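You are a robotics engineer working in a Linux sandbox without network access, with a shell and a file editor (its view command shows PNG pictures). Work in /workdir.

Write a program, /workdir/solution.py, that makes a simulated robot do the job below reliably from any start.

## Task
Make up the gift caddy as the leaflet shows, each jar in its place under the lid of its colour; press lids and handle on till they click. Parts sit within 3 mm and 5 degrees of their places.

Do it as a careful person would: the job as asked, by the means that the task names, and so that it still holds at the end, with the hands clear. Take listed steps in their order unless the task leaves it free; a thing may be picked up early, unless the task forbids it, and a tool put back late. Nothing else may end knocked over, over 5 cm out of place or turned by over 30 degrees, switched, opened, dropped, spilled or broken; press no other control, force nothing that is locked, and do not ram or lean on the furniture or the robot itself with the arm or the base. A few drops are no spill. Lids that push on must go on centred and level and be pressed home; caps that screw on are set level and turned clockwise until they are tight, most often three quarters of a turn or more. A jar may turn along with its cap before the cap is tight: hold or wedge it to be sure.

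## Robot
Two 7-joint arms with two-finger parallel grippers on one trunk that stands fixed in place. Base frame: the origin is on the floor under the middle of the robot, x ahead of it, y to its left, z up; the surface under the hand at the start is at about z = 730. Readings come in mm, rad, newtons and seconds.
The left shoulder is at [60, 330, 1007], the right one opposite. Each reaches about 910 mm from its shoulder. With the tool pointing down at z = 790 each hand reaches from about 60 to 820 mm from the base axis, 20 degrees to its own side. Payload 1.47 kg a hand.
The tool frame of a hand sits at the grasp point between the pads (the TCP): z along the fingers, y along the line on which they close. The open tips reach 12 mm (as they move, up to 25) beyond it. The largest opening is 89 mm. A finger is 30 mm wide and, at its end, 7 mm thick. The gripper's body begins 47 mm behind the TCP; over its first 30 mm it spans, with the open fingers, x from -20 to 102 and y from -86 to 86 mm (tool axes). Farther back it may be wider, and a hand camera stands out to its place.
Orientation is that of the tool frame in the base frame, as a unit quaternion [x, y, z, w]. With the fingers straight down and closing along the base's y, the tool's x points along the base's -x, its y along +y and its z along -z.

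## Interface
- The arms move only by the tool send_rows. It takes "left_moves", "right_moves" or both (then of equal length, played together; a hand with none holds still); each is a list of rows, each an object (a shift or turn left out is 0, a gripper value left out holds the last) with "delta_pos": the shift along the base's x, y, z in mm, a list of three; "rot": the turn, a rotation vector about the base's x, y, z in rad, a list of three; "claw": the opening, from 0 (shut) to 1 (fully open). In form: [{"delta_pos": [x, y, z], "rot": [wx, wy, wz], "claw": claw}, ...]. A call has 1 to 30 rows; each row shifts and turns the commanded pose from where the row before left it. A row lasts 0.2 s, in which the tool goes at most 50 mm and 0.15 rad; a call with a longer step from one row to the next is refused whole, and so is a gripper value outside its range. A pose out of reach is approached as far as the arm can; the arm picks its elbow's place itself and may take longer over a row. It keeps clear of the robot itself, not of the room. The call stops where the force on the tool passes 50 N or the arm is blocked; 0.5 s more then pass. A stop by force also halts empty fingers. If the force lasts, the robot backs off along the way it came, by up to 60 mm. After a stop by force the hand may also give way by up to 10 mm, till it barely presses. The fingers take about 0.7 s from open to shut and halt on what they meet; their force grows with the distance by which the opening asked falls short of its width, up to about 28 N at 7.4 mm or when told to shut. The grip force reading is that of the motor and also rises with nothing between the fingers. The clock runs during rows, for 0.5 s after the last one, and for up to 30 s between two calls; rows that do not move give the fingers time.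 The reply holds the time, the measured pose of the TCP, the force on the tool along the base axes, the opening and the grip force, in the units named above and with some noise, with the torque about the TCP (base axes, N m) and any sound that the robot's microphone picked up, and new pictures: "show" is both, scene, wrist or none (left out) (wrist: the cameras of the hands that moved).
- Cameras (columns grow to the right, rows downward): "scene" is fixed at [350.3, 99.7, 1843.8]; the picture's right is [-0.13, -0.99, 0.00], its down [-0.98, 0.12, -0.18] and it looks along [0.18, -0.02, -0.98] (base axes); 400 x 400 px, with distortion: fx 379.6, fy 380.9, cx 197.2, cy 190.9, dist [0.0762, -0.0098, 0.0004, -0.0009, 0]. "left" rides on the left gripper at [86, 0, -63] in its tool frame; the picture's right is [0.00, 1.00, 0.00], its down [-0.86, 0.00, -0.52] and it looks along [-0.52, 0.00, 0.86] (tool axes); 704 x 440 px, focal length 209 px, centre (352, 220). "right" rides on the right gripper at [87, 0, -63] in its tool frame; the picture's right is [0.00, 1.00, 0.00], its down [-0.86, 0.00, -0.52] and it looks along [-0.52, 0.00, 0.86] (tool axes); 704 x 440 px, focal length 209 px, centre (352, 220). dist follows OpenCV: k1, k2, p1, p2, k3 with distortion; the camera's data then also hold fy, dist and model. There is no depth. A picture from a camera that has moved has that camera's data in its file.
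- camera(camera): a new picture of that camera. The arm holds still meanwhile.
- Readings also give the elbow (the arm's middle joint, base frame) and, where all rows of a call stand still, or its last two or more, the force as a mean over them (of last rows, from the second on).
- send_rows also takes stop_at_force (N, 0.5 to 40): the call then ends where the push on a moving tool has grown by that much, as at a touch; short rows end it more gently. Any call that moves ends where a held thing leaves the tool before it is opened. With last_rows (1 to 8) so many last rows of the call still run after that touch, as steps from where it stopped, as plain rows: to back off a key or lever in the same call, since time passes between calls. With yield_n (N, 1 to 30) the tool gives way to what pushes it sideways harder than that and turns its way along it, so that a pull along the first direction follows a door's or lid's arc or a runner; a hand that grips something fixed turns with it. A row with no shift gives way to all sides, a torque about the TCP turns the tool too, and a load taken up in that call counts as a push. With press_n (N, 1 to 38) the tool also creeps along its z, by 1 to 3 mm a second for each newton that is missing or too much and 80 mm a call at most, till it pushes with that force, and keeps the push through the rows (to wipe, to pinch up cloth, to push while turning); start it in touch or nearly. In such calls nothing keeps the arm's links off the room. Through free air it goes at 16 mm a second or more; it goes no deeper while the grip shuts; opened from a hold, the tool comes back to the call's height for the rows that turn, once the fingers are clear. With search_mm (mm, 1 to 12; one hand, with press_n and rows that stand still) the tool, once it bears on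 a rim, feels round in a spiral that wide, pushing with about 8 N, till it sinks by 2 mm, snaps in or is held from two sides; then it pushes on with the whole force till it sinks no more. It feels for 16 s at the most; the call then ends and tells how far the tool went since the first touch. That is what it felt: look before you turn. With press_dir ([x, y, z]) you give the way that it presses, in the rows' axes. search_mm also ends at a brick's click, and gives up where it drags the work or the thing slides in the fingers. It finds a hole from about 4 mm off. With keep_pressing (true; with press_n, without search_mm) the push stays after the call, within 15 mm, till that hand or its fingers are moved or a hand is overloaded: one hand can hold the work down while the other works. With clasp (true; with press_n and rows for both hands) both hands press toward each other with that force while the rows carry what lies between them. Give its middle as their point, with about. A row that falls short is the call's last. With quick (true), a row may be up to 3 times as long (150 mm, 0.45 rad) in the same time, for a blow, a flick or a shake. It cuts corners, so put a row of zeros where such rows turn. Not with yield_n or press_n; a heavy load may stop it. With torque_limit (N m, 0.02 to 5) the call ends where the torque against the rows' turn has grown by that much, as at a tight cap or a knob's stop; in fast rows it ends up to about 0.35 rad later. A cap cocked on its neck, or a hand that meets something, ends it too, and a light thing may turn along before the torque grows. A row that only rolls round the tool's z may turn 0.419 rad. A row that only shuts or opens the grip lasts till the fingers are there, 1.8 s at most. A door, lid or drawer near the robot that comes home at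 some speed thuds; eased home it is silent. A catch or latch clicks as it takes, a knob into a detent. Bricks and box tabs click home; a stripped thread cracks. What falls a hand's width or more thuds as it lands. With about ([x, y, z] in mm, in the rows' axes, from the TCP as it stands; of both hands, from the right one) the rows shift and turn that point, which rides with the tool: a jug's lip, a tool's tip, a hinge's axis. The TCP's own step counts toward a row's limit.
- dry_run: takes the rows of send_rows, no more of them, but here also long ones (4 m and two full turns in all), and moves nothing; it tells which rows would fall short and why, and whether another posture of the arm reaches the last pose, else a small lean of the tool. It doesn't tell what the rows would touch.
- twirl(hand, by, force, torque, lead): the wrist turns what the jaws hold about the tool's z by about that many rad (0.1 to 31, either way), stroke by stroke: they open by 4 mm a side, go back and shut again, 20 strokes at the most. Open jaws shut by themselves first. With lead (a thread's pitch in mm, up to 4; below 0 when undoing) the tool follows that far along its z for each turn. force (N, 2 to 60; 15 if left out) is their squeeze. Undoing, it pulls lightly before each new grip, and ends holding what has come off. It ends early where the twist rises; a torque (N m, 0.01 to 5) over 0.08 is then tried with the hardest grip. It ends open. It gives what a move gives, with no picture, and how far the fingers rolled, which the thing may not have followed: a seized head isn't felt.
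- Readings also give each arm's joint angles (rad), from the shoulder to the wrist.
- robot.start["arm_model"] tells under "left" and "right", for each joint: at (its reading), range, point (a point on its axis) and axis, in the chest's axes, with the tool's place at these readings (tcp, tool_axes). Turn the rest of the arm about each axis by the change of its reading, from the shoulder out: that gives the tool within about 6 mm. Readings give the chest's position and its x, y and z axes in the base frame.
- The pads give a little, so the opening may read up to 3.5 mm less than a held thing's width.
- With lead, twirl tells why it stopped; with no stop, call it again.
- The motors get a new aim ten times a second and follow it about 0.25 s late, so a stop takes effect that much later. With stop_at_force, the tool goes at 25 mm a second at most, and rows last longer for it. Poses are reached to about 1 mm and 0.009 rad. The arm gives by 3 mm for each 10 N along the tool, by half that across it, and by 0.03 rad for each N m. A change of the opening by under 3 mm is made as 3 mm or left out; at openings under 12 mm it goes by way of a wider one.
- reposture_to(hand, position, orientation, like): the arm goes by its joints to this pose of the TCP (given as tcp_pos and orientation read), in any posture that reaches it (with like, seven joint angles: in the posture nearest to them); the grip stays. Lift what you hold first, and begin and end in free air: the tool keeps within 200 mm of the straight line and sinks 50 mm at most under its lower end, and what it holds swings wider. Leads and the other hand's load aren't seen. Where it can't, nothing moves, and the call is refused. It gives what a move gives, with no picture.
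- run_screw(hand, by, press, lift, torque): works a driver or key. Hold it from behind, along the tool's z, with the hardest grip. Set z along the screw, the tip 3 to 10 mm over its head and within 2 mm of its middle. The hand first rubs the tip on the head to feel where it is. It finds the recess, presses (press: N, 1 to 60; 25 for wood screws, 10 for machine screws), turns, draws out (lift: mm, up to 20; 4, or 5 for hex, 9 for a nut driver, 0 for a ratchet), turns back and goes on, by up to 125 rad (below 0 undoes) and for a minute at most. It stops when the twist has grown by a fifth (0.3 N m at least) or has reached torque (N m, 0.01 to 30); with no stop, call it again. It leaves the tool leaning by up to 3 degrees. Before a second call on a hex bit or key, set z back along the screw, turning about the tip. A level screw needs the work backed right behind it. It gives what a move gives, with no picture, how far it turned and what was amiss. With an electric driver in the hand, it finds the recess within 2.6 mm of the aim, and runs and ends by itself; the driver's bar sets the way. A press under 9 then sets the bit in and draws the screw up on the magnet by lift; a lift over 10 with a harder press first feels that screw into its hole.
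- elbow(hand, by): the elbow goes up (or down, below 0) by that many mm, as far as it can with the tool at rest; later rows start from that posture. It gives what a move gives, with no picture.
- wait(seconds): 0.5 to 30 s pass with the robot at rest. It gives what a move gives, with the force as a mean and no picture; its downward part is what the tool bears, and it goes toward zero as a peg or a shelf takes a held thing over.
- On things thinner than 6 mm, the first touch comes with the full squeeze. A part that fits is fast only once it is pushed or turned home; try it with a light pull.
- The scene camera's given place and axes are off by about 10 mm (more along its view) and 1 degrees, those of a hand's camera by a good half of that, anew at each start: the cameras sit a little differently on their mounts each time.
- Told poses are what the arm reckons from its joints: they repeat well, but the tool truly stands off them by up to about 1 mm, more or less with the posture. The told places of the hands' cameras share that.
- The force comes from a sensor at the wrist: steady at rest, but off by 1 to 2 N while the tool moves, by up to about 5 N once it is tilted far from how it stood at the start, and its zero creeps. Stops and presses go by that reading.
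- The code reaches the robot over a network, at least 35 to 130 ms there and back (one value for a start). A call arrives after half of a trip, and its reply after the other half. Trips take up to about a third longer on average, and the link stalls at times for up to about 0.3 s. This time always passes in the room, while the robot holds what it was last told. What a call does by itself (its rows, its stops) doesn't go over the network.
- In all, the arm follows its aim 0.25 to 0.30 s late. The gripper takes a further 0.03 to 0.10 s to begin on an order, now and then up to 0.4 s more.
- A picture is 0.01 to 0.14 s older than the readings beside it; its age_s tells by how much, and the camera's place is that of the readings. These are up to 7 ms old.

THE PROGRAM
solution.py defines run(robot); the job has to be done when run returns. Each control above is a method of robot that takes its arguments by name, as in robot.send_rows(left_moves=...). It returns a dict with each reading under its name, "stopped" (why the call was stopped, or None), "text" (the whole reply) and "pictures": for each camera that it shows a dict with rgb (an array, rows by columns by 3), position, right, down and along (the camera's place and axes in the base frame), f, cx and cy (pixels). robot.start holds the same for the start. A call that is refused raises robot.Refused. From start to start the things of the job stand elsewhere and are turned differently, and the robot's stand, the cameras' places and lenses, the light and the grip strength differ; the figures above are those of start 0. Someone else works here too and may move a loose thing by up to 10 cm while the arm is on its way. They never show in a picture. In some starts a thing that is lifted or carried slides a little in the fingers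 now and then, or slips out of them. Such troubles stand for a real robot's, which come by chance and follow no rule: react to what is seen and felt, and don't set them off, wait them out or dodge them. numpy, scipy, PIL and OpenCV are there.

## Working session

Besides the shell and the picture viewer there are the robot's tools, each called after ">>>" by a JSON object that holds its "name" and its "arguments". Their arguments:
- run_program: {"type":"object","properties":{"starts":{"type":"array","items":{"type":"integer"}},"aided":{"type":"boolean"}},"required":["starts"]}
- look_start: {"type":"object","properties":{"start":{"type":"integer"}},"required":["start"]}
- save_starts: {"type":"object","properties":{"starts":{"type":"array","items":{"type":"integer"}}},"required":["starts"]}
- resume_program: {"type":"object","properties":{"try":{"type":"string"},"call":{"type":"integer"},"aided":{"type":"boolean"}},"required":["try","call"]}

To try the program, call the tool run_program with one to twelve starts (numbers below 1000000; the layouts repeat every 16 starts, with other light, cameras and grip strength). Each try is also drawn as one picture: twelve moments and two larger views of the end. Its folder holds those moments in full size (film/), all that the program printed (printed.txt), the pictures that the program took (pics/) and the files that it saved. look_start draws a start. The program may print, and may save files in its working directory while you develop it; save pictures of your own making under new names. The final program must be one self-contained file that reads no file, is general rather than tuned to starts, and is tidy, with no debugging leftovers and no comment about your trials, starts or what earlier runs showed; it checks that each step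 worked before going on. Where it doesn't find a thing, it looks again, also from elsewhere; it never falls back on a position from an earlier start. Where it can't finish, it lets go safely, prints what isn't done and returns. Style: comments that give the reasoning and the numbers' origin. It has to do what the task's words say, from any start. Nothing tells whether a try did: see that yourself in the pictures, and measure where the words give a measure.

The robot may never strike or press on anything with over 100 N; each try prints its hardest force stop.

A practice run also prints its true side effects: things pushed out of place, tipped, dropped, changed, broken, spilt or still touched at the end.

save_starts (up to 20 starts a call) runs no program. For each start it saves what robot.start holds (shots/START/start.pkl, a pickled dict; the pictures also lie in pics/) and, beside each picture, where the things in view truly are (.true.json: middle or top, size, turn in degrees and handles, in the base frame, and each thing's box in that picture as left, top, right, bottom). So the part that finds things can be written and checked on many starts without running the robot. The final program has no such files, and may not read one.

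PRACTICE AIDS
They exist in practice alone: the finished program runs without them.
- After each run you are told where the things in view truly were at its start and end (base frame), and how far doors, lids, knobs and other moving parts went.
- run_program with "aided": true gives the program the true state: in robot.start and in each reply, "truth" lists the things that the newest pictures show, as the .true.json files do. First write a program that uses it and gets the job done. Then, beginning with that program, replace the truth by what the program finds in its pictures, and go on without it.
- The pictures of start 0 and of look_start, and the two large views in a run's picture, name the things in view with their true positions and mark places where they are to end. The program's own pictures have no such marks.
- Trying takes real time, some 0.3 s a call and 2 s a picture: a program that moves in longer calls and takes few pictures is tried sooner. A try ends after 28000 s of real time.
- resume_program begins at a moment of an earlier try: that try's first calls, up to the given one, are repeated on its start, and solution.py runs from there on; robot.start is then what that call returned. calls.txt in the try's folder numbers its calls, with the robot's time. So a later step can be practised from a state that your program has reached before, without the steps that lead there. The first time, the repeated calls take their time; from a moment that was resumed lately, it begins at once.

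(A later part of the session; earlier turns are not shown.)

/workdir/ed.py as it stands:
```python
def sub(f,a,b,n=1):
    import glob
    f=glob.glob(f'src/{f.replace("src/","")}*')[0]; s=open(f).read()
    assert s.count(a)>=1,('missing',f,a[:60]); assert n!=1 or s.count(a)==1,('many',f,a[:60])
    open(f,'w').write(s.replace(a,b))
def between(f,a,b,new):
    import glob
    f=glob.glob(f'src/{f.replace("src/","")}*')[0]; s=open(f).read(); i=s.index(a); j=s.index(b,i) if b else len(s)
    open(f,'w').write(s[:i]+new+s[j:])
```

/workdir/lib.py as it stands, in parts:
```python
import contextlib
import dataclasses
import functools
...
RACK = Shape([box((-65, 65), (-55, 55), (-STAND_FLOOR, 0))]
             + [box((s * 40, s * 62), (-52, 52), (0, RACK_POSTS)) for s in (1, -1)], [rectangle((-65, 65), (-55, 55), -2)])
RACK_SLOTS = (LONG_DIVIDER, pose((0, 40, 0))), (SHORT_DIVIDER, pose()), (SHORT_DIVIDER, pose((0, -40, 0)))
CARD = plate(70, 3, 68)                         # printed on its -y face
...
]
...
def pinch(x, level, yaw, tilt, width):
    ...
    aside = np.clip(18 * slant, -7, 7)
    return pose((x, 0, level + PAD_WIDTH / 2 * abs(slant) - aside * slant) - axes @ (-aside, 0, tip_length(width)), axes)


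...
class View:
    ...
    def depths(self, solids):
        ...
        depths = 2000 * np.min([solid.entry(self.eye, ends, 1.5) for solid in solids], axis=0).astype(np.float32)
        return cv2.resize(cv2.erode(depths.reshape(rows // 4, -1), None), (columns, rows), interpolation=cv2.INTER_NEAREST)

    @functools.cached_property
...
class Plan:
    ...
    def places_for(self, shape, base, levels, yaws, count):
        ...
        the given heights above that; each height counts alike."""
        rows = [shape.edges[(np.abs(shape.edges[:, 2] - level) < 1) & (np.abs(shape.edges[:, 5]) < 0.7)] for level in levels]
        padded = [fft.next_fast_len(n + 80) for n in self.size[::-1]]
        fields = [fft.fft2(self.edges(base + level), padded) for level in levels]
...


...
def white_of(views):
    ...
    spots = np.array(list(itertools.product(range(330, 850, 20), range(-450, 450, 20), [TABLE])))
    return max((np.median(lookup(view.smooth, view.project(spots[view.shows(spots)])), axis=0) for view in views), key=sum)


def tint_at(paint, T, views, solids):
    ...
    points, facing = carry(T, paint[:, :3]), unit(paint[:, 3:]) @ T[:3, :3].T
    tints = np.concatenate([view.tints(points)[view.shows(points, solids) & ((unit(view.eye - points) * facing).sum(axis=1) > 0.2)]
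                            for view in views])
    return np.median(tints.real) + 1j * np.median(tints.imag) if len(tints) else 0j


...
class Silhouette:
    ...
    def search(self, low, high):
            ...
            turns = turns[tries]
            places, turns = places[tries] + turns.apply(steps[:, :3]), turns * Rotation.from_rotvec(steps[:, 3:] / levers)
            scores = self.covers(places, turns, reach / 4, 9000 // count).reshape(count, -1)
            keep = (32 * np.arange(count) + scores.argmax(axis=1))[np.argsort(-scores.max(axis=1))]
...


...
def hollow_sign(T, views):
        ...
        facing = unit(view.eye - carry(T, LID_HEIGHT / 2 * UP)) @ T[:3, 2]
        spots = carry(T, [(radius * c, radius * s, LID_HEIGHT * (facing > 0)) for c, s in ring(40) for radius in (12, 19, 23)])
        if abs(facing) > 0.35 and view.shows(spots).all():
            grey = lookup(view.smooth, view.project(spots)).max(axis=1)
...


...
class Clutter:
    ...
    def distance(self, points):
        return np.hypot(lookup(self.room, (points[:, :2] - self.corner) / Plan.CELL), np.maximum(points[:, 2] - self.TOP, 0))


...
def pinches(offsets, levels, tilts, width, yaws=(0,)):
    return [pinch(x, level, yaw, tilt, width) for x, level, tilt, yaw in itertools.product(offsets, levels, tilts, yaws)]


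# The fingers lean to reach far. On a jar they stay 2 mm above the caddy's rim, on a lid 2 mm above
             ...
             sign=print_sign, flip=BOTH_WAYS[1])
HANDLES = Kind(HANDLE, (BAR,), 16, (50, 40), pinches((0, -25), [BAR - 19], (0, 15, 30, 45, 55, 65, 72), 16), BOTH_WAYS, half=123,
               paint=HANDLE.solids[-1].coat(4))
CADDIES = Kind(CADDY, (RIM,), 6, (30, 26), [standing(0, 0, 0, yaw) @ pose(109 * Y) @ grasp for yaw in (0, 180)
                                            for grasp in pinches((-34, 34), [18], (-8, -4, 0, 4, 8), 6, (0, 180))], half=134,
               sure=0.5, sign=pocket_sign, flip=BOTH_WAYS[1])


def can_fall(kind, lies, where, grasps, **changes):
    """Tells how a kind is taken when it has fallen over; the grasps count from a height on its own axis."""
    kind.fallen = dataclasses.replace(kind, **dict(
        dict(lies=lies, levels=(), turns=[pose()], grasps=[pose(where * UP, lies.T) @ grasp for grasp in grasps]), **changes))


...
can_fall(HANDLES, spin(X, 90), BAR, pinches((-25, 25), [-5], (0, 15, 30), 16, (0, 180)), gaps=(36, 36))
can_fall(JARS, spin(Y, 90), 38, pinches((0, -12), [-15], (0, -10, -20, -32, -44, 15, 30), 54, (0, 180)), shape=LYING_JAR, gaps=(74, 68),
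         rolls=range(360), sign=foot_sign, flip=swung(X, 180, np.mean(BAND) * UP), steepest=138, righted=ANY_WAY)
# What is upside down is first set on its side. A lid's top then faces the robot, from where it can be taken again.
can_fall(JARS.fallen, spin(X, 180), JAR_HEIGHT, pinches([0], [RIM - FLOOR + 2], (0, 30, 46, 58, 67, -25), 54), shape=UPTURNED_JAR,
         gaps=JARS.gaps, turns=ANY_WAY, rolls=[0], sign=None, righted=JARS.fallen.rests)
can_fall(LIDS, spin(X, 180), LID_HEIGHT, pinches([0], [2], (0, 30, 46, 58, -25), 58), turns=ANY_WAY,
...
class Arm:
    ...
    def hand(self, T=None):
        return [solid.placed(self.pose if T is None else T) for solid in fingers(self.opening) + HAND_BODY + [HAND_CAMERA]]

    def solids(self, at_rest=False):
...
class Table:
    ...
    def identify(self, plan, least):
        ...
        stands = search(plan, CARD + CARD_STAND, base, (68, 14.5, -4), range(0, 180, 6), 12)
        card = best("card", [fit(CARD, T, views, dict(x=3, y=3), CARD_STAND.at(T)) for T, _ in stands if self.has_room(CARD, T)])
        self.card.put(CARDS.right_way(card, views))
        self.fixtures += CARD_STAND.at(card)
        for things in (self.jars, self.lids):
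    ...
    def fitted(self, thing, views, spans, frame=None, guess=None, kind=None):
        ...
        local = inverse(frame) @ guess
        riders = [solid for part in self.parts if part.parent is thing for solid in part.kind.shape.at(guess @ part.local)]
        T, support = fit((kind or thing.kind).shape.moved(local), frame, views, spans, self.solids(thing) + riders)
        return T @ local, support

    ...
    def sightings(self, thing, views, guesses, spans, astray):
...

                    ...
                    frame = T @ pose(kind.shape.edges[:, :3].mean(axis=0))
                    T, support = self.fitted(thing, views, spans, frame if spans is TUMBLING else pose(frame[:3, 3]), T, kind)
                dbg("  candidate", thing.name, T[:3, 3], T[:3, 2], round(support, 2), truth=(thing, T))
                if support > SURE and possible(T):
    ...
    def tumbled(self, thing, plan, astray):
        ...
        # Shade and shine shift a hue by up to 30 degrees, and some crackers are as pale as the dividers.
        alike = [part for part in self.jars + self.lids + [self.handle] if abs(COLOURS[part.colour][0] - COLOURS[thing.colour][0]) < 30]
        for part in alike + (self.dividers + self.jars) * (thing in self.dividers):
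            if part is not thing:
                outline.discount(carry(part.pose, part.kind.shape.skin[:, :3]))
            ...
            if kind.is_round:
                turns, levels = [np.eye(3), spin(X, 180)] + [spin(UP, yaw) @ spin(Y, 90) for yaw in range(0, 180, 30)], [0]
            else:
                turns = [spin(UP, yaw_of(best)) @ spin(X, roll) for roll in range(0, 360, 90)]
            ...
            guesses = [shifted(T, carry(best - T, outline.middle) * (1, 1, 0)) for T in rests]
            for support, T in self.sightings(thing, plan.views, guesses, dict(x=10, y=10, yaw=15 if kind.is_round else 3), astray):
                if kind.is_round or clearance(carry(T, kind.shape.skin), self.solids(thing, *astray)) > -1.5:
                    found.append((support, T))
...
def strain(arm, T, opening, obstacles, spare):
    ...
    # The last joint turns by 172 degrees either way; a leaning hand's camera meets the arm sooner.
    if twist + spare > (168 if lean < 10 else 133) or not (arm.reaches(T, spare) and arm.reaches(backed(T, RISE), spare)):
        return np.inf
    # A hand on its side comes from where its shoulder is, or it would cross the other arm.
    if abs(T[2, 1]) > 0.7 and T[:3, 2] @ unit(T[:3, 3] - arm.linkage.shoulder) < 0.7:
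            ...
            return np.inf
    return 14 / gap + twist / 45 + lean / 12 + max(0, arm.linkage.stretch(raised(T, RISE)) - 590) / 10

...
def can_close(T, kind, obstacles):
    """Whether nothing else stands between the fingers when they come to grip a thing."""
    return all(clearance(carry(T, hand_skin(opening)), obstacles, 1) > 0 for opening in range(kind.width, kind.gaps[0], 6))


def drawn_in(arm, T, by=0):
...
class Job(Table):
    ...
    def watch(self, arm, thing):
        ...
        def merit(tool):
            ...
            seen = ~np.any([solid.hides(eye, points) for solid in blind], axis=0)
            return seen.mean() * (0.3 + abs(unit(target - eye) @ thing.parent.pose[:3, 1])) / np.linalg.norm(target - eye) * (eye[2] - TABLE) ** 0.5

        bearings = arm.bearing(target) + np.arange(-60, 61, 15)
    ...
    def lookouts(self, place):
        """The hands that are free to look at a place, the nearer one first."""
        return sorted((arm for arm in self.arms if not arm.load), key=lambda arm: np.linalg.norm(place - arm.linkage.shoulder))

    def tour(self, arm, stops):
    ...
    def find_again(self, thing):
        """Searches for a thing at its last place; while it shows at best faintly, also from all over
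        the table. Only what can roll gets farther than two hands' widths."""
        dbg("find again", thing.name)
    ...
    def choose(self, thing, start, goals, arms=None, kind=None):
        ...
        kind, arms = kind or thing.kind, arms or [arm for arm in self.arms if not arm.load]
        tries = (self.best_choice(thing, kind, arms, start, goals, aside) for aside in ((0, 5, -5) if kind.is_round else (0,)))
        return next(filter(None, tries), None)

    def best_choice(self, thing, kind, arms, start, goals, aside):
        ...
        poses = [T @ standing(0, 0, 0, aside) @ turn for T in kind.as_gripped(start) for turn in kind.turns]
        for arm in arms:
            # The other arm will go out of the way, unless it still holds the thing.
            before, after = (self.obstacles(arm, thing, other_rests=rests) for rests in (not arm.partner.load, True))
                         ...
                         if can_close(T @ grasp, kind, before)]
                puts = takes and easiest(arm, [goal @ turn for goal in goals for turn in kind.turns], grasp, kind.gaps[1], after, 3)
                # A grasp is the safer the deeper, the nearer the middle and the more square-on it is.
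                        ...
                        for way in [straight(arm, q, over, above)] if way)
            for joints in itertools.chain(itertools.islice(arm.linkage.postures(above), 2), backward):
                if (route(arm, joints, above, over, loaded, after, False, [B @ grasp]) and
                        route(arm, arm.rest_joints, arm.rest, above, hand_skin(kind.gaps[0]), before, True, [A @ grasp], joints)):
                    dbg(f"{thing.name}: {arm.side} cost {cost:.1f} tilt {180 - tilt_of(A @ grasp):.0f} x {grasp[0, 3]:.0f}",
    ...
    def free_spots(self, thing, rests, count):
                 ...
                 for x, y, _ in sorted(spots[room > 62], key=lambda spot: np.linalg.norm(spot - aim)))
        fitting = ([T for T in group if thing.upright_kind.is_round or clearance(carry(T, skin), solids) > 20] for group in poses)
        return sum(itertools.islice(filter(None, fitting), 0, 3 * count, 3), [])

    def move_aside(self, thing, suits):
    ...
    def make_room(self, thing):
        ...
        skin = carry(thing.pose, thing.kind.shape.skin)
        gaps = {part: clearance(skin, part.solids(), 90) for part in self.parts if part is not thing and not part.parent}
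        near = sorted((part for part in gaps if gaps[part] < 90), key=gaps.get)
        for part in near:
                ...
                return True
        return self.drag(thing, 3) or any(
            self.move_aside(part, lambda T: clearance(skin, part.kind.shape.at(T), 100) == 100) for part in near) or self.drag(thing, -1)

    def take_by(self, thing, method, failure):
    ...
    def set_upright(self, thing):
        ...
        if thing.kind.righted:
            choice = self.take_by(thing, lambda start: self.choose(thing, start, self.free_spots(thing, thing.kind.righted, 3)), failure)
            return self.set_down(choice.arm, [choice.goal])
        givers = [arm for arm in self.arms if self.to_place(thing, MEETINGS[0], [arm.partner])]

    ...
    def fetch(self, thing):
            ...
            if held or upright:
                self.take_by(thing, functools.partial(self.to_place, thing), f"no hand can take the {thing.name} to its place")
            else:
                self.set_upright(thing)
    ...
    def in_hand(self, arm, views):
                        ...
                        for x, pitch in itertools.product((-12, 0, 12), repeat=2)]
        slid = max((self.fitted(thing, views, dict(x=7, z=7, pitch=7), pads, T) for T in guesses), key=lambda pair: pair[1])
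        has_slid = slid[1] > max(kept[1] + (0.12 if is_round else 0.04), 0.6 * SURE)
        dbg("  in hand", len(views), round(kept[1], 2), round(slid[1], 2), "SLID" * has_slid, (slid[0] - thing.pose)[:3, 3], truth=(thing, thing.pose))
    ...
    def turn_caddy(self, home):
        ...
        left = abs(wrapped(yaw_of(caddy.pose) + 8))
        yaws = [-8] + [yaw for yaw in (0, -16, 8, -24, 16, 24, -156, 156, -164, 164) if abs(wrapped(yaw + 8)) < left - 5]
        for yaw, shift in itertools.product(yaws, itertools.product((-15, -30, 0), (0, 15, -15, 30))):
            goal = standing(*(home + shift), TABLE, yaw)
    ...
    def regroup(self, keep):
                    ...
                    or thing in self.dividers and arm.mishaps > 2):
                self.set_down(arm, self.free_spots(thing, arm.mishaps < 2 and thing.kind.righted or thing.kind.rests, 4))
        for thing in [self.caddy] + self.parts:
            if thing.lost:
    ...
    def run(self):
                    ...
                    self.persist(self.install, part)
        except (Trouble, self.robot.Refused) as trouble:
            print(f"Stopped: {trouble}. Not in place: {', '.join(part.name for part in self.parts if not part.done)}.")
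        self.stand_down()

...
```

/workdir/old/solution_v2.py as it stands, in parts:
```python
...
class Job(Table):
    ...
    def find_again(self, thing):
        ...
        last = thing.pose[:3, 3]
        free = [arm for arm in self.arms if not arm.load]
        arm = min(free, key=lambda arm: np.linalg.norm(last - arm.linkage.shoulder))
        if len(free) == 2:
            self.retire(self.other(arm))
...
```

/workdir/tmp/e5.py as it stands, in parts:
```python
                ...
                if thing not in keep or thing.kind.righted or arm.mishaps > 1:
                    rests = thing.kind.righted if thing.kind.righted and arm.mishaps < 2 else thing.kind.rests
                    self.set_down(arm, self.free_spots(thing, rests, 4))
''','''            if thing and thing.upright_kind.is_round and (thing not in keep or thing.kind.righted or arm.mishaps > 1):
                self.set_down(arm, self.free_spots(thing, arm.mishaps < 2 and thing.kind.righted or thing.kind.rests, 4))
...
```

```bash
cd /workdir && cat > tmp/e7.py <<'EOF'
from ed import *
sub('10','import contextlib\n','''"""Makes up the gift caddy in the leaflet's order: long divider, short dividers, jars, lids, card, handle.

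Both hand cameras first look over the table. That reveals their true mounts, and the kit is found by
laying each part's edges on the pictures. Then each part is looked at from close by, gripped by the
hand that can best bring it to its place, looked at again over the caddy, set in by feel and checked.
What has been moved or has slipped is searched for, set upright if need be, and taken anew.

Lengths are in mm, forces in N and angles in degrees unless told otherwise. Poses are in the base frame.
"""

import contextlib
''')
sub('35','''             + [box((s * 40, s * 62), (-52, 52), (0, RACK_POSTS)) for s in (1, -1)], [rectangle(''','''             + [box((s * 40, s * 62), (-52, 52), (0, RACK_POSTS)) for s in (1, -1)],
             [rectangle(''')
sub('40','''    return pose((x, 0, level + PAD_WIDTH / 2 * abs(slant) - aside * slant) - axes @ (-aside, 0, tip_length(width)), axes)
''','''    touch = x, 0, level + PAD_WIDTH / 2 * abs(slant) - aside * slant
    return pose(touch - axes @ (-aside, 0, tip_length(width)), axes)
''')
sub('50','''        return cv2.resize(cv2.erode(depths.reshape(rows // 4, -1), None), (columns, rows), interpolation=cv2.INTER_NEAREST)
''','''        nearest = cv2.erode(depths.reshape(rows // 4, -1), None)
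        return cv2.resize(nearest, (columns, rows), interpolation=cv2.INTER_NEAREST)
''')
sub('60','''        rows = [shape.edges[(np.abs(shape.edges[:, 2] - level) < 1) & (np.abs(shape.edges[:, 5]) < 0.7)] for level in levels]
''','''        lying = shape.edges[np.abs(shape.edges[:, 5]) < 0.7]
        rows = [lying[np.abs(lying[:, 2] - level) < 1] for level in levels]
''')
sub('62','''    return max((np.median(lookup(view.smooth, view.project(spots[view.shows(spots)])), axis=0) for view in views), key=sum)
''','''    colours = (lookup(view.smooth, view.project(spots[view.shows(spots)])) for view in views)
    return max((np.median(seen, axis=0) for seen in colours), key=sum)
''')
sub('62','''    tints = np.concatenate([view.tints(points)[view.shows(points, solids) & ((unit(view.eye - points) * facing).sum(axis=1) > 0.2)]
                            for view in views])
''','''    seen = [view.shows(points, solids) & ((unit(view.eye - points) * facing).sum(axis=1) > 0.2) for view in views]
    tints = np.concatenate([view.tints(points)[patches] for view, patches in zip(views, seen)])
''')
sub('62','''            places, turns = places[tries] + turns.apply(steps[:, :3]), turns * Rotation.from_rotvec(steps[:, 3:] / levers)
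''','''            places = places[tries] + turns.apply(steps[:, :3])
            turns = turns * Rotation.from_rotvec(steps[:, 3:] / levers)
''')
sub('62','''        spots = carry(T, [(radius * c, radius * s, LID_HEIGHT * (facing > 0)) for c, s in ring(40) for radius in (12, 19, 23)])
''','''        spots = carry(T, [(*radius * way, LID_HEIGHT * (facing > 0)) for way in ring(40) for radius in (12, 19, 23)])
''')
sub('62','''        return np.hypot(lookup(self.room, (points[:, :2] - self.corner) / Plan.CELL), np.maximum(points[:, 2] - self.TOP, 0))
''','''        aside = lookup(self.room, (points[:, :2] - self.corner) / Plan.CELL)
        return np.hypot(aside, np.maximum(points[:, 2] - self.TOP, 0))
''')
sub('65','''    return [pinch(x, level, yaw, tilt, width) for x, level, tilt, yaw in itertools.product(offsets, levels, tilts, yaws)]
''','''    return [pinch(x, level, yaw, tilt, width)
            for x, level, tilt, yaw in itertools.product(offsets, levels, tilts, yaws)]
''')
between('65','HANDLES = Kind(','\n\ndef can_fall','''HANDLES = Kind(HANDLE, (BAR,), 16, (50, 40), pinches((0, -25), [BAR - 19], (0, 15, 30, 45, 55, 65, 72), 16),
               BOTH_WAYS, half=123, paint=HANDLE.solids[-1].coat(4))
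# The caddy is taken by an end wall, beside the handle's socket.
WALL_PINCHES = [end @ pose(109 * Y) @ grasp for end in BOTH_WAYS
                for grasp in pinches((-34, 34), [18], (-8, -4, 0, 4, 8), 6, (0, 180))]
CADDIES = Kind(CADDY, (RIM,), 6, (30, 26), WALL_PINCHES, half=134, sure=0.5, sign=pocket_sign, flip=BOTH_WAYS[1])
''')
sub('65','''    kind.fallen = dataclasses.replace(kind, **dict(
        dict(lies=lies, levels=(), turns=[pose()], grasps=[pose(where * UP, lies.T) @ grasp for grasp in grasps]), **changes))
''','''    grasps = [pose(where * UP, lies.T) @ grasp for grasp in grasps]
    kind.fallen = dataclasses.replace(kind, **dict(lies=lies, levels=(), turns=[pose()], grasps=grasps) | changes)
''')
between('65','can_fall(JARS, spin','# What is upside','''can_fall(JARS, spin(Y, 90), 38, pinches((0, -12), [-15], (0, -10, -20, -32, -44, 15, 30), 54, (0, 180)),
         shape=LYING_JAR, gaps=(74, 68), rolls=range(360), sign=foot_sign, flip=swung(X, 180, np.mean(BAND) * UP),
         steepest=138, righted=ANY_WAY)
''')
sub('65','''(0, 30, 46, 58, 67, -25), 54), shape=UPTURNED_JAR,
         gaps''','''(0, 30, 46, 58, 67, -25), 54),
         shape=UPTURNED_JAR, gaps''')
sub('70','''        return [solid.placed(self.pose if T is None else T) for solid in fingers(self.opening) + HAND_BODY + [HAND_CAMERA]]
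''','''        T = self.pose if T is None else T
        return [solid.placed(T) for solid in fingers(self.opening) + HAND_BODY + [HAND_CAMERA]]
''')
sub('75','''        card = best("card", [fit(CARD, T, views, dict(x=3, y=3), CARD_STAND.at(T)) for T, _ in stands if self.has_room(CARD, T)])
''','''        card = best("card", [fit(CARD, T, views, dict(x=3, y=3), CARD_STAND.at(T))
                             for T, _ in stands if self.has_room(CARD, T)])
''')
sub('75','''        riders = [solid for part in self.parts if part.parent is thing for solid in part.kind.shape.at(guess @ part.local)]
''','''        riders = [solid for part in self.parts if part.parent is thing
                  for solid in part.kind.shape.at(guess @ part.local)]
''')
sub('75','''                    T, support = self.fitted(thing, views, spans, frame if spans is TUMBLING else pose(frame[:3, 3]), T, kind)
''','''                    frame = frame if spans is TUMBLING else pose(frame[:3, 3])
                    T, support = self.fitted(thing, views, spans, frame, T, kind)
''')
sub('75','''        alike = [part for part in self.jars + self.lids + [self.handle] if abs(COLOURS[part.colour][0] - COLOURS[thing.colour][0]) < 30]
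''','''        alike = [part for part in self.jars + self.lids + [self.handle]
                 if abs(COLOURS[part.colour][0] - COLOURS[thing.colour][0]) < 30]
''')
sub('75','''                turns, levels = [np.eye(3), spin(X, 180)] + [spin(UP, yaw) @ spin(Y, 90) for yaw in range(0, 180, 30)], [0]
''','''                turns = [np.eye(3), spin(X, 180)] + [spin(UP, yaw) @ spin(Y, 90) for yaw in range(0, 180, 30)]
                levels = [0]
''')
sub('75','''            for support, T in self.sightings(thing, plan.views, guesses, dict(x=10, y=10, yaw=15 if kind.is_round else 3), astray):
''','''            spans = dict(x=10, y=10, yaw=15 if kind.is_round else 3)
            for support, T in self.sightings(thing, plan.views, guesses, spans, astray):
''')
sub('80','''    if twist + spare > (168 if lean < 10 else 133) or not (arm.reaches(T, spare) and arm.reaches(backed(T, RISE), spare)):
        return np.inf
''','''    if twist + spare > (168 if lean < 10 else 133):
        return np.inf
    if not (arm.reaches(T, spare) and arm.reaches(backed(T, RISE), spare)):
        return np.inf
''')
sub('80','''    return 14 / gap + twist''','''    # A gap of only 2 mm weighs as much as 84 degrees of lean: a tight spot is worse than an odd posture.
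    return 14 / gap + twist''')
sub('80','''    return all(clearance(carry(T, hand_skin(opening)), obstacles, 1) > 0 for opening in range(kind.width, kind.gaps[0], 6))
''','''    return all(clearance(carry(T, hand_skin(opening)), obstacles, 1) > 0
               for opening in range(kind.width, kind.gaps[0], 6))
''')
sub('90','''            return seen.mean() * (0.3 + abs(unit(target - eye) @ thing.parent.pose[:3, 1])) / np.linalg.norm(target - eye) * (eye[2] - TABLE) ** 0.5
''','''            face_on = abs(unit(target - eye) @ thing.parent.pose[:3, 1])
            # Best is a near view of its face, from high enough to see into the caddy as well.
            return seen.mean() * (0.3 + face_on) / np.linalg.norm(target - eye) * (eye[2] - TABLE) ** 0.5
''')
sub('90','''        return sorted((arm for arm in self.arms if not arm.load), key=lambda arm: np.linalg.norm(place - arm.linkage.shoulder))
''','''        free = [arm for arm in self.arms if not arm.load]
        return sorted(free, key=lambda arm: np.linalg.norm(place - arm.linkage.shoulder))
''')
sub('90','''        tries = (self.best_choice(thing, kind, arms, start, goals, aside) for aside in ((0, 5, -5) if kind.is_round else (0,)))
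        return next(filter(None, tries), None)
''','''        asides = (0, 5, -5) if kind.is_round else (0,)
        return next(filter(None, (self.best_choice(thing, kind, arms, start, goals, aside) for aside in asides)), None)
''')
sub('90','''        for arm in arms:
            # The other arm will go''','''        goals = [goal @ turn for goal in goals for turn in kind.turns]
        for arm in arms:
            # The other arm will go''')
sub('90','''easiest(arm, [goal @ turn for goal in goals for turn in kind.turns], grasp, kind.gaps[1], after, 3)''','''easiest(arm, goals, grasp, kind.gaps[1], after, 3)''')
sub('90','''            for joints in itertools.chain(itertools.islice(arm.linkage.postures(above), 2), backward):
''','''            empty = hand_skin(kind.gaps[0])
            for joints in itertools.chain(itertools.islice(arm.linkage.postures(above), 2), backward):
''')
sub('90','above, hand_skin(kind.gaps[0]), before, True','above, empty, before, True')
sub('90','''        fitting = ([T for T in group if thing.upright_kind.is_round or clearance(carry(T, skin), solids) > 20] for group in poses)
''','''        fitting = ([T for T in group if thing.upright_kind.is_round or clearance(carry(T, skin), solids) > 20]
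                   for group in poses)
''')
sub('90','''        gaps = {part: clearance(skin, part.solids(), 90) for part in self.parts if part is not thing and not part.parent}
''','''        loose = [part for part in self.parts if part is not thing and not part.parent]
        gaps = {part: clearance(skin, part.solids(), 90) for part in loose}
''')
sub('90','''        return self.drag(thing, 3) or any(
            self.move_aside(part, lambda T: clearance(skin, part.kind.shape.at(T), 100) == 100) for part in near) or self.drag(thing, -1)
''','''        moves = (self.move_aside(part, lambda T: clearance(skin, part.kind.shape.at(T), 100) == 100) for part in near)
        return self.drag(thing, 3) or any(moves) or self.drag(thing, -1)
''')
sub('90','''            choice = self.take_by(thing, lambda start: self.choose(thing, start, self.free_spots(thing, thing.kind.righted, 3)), failure)
''','''            choice = self.take_by(
                thing, lambda start: self.choose(thing, start, self.free_spots(thing, thing.kind.righted, 3)), failure)
''')
sub('90','''                self.take_by(thing, functools.partial(self.to_place, thing), f"no hand can take the {thing.name} to its place")
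''','''                failure = f"no hand can take the {thing.name} to its place"
                self.take_by(thing, functools.partial(self.to_place, thing), failure)
''')
sub('90','''        slid = max((self.fitted(thing, views, dict(x=7, z=7, pitch=7), pads, T) for T in guesses), key=lambda pair: pair[1])
''','''        fits = (self.fitted(thing, views, dict(x=7, z=7, pitch=7), pads, T) for T in guesses)
        slid = max(fits, key=lambda pair: pair[1])
''')
sub('90','''        yaws = [-8] + [yaw for yaw in (0, -16, 8, -24, 16, 24, -156, 156, -164, 164) if abs(wrapped(yaw + 8)) < left - 5]
''','''        stages = 0, -16, 8, -24, 16, 24, -156, 156, -164, 164
        yaws = [-8] + [yaw for yaw in stages if abs(wrapped(yaw + 8)) < left - 5]
''')
sub('90','''                self.set_down(arm, self.free_spots(thing, arm.mishaps < 2 and thing.kind.righted or thing.kind.rests, 4))
''','''                rests = thing.kind.righted if thing.kind.righted and arm.mishaps < 2 else thing.kind.rests
                self.set_down(arm, self.free_spots(thing, rests, 4))
''')
sub('90','''the table. Only what can roll gets farther than two hands' widths."""''','''the table. Only what can roll gets farther than 250 mm: someone moves a thing by 100 mm at most."""''')
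sub('90','''        except (Trouble, self.robot.Refused) as trouble:
            print(f"Stopped: {trouble}. Not in place: {', '.join(part.name for part in self.parts if not part.done)}.")
''','''        except Exception as trouble:
            # Whatever has gone wrong, the hands still have to let go safely.
            dbg("STOPPED", __import__("traceback").format_exc())
            print(f"Stopped: {trouble}. Not in place: {', '.join(part.name for part in self.parts if not part.done)}.")
''')
EOF
PYTHONPATH=. python tmp/e7.py && python build.py && awk 'length>120 && $0 !~ /dbg\(/ {print FILENAME":"FNR": "$0}' src/*.py; python -m pyflakes lib.py 2>/dev/null | head; python --version; (OMP_NUM_THREADS=1 python mc.py div 0 4 -f | tail -5) & (OMP_NUM_THREADS=1 python mc.py jar 0 5 -f | tail -6); wait
```

```text
Python 3.13.15
div 0 [697 -62] ok | take:secr0 take:secl0 over:secr36 4s
div 4 [457  65] ok | take:secl0 over:secr24 3s
jar 0 [522 287] ok | take:oral0 take:oral32 take:oral8 21s
jar 5 [522 191] ok | take:blul32 take:blul0 5s
```

```bash
cd /workdir && python build.py dev
```

```text
(no output)
```

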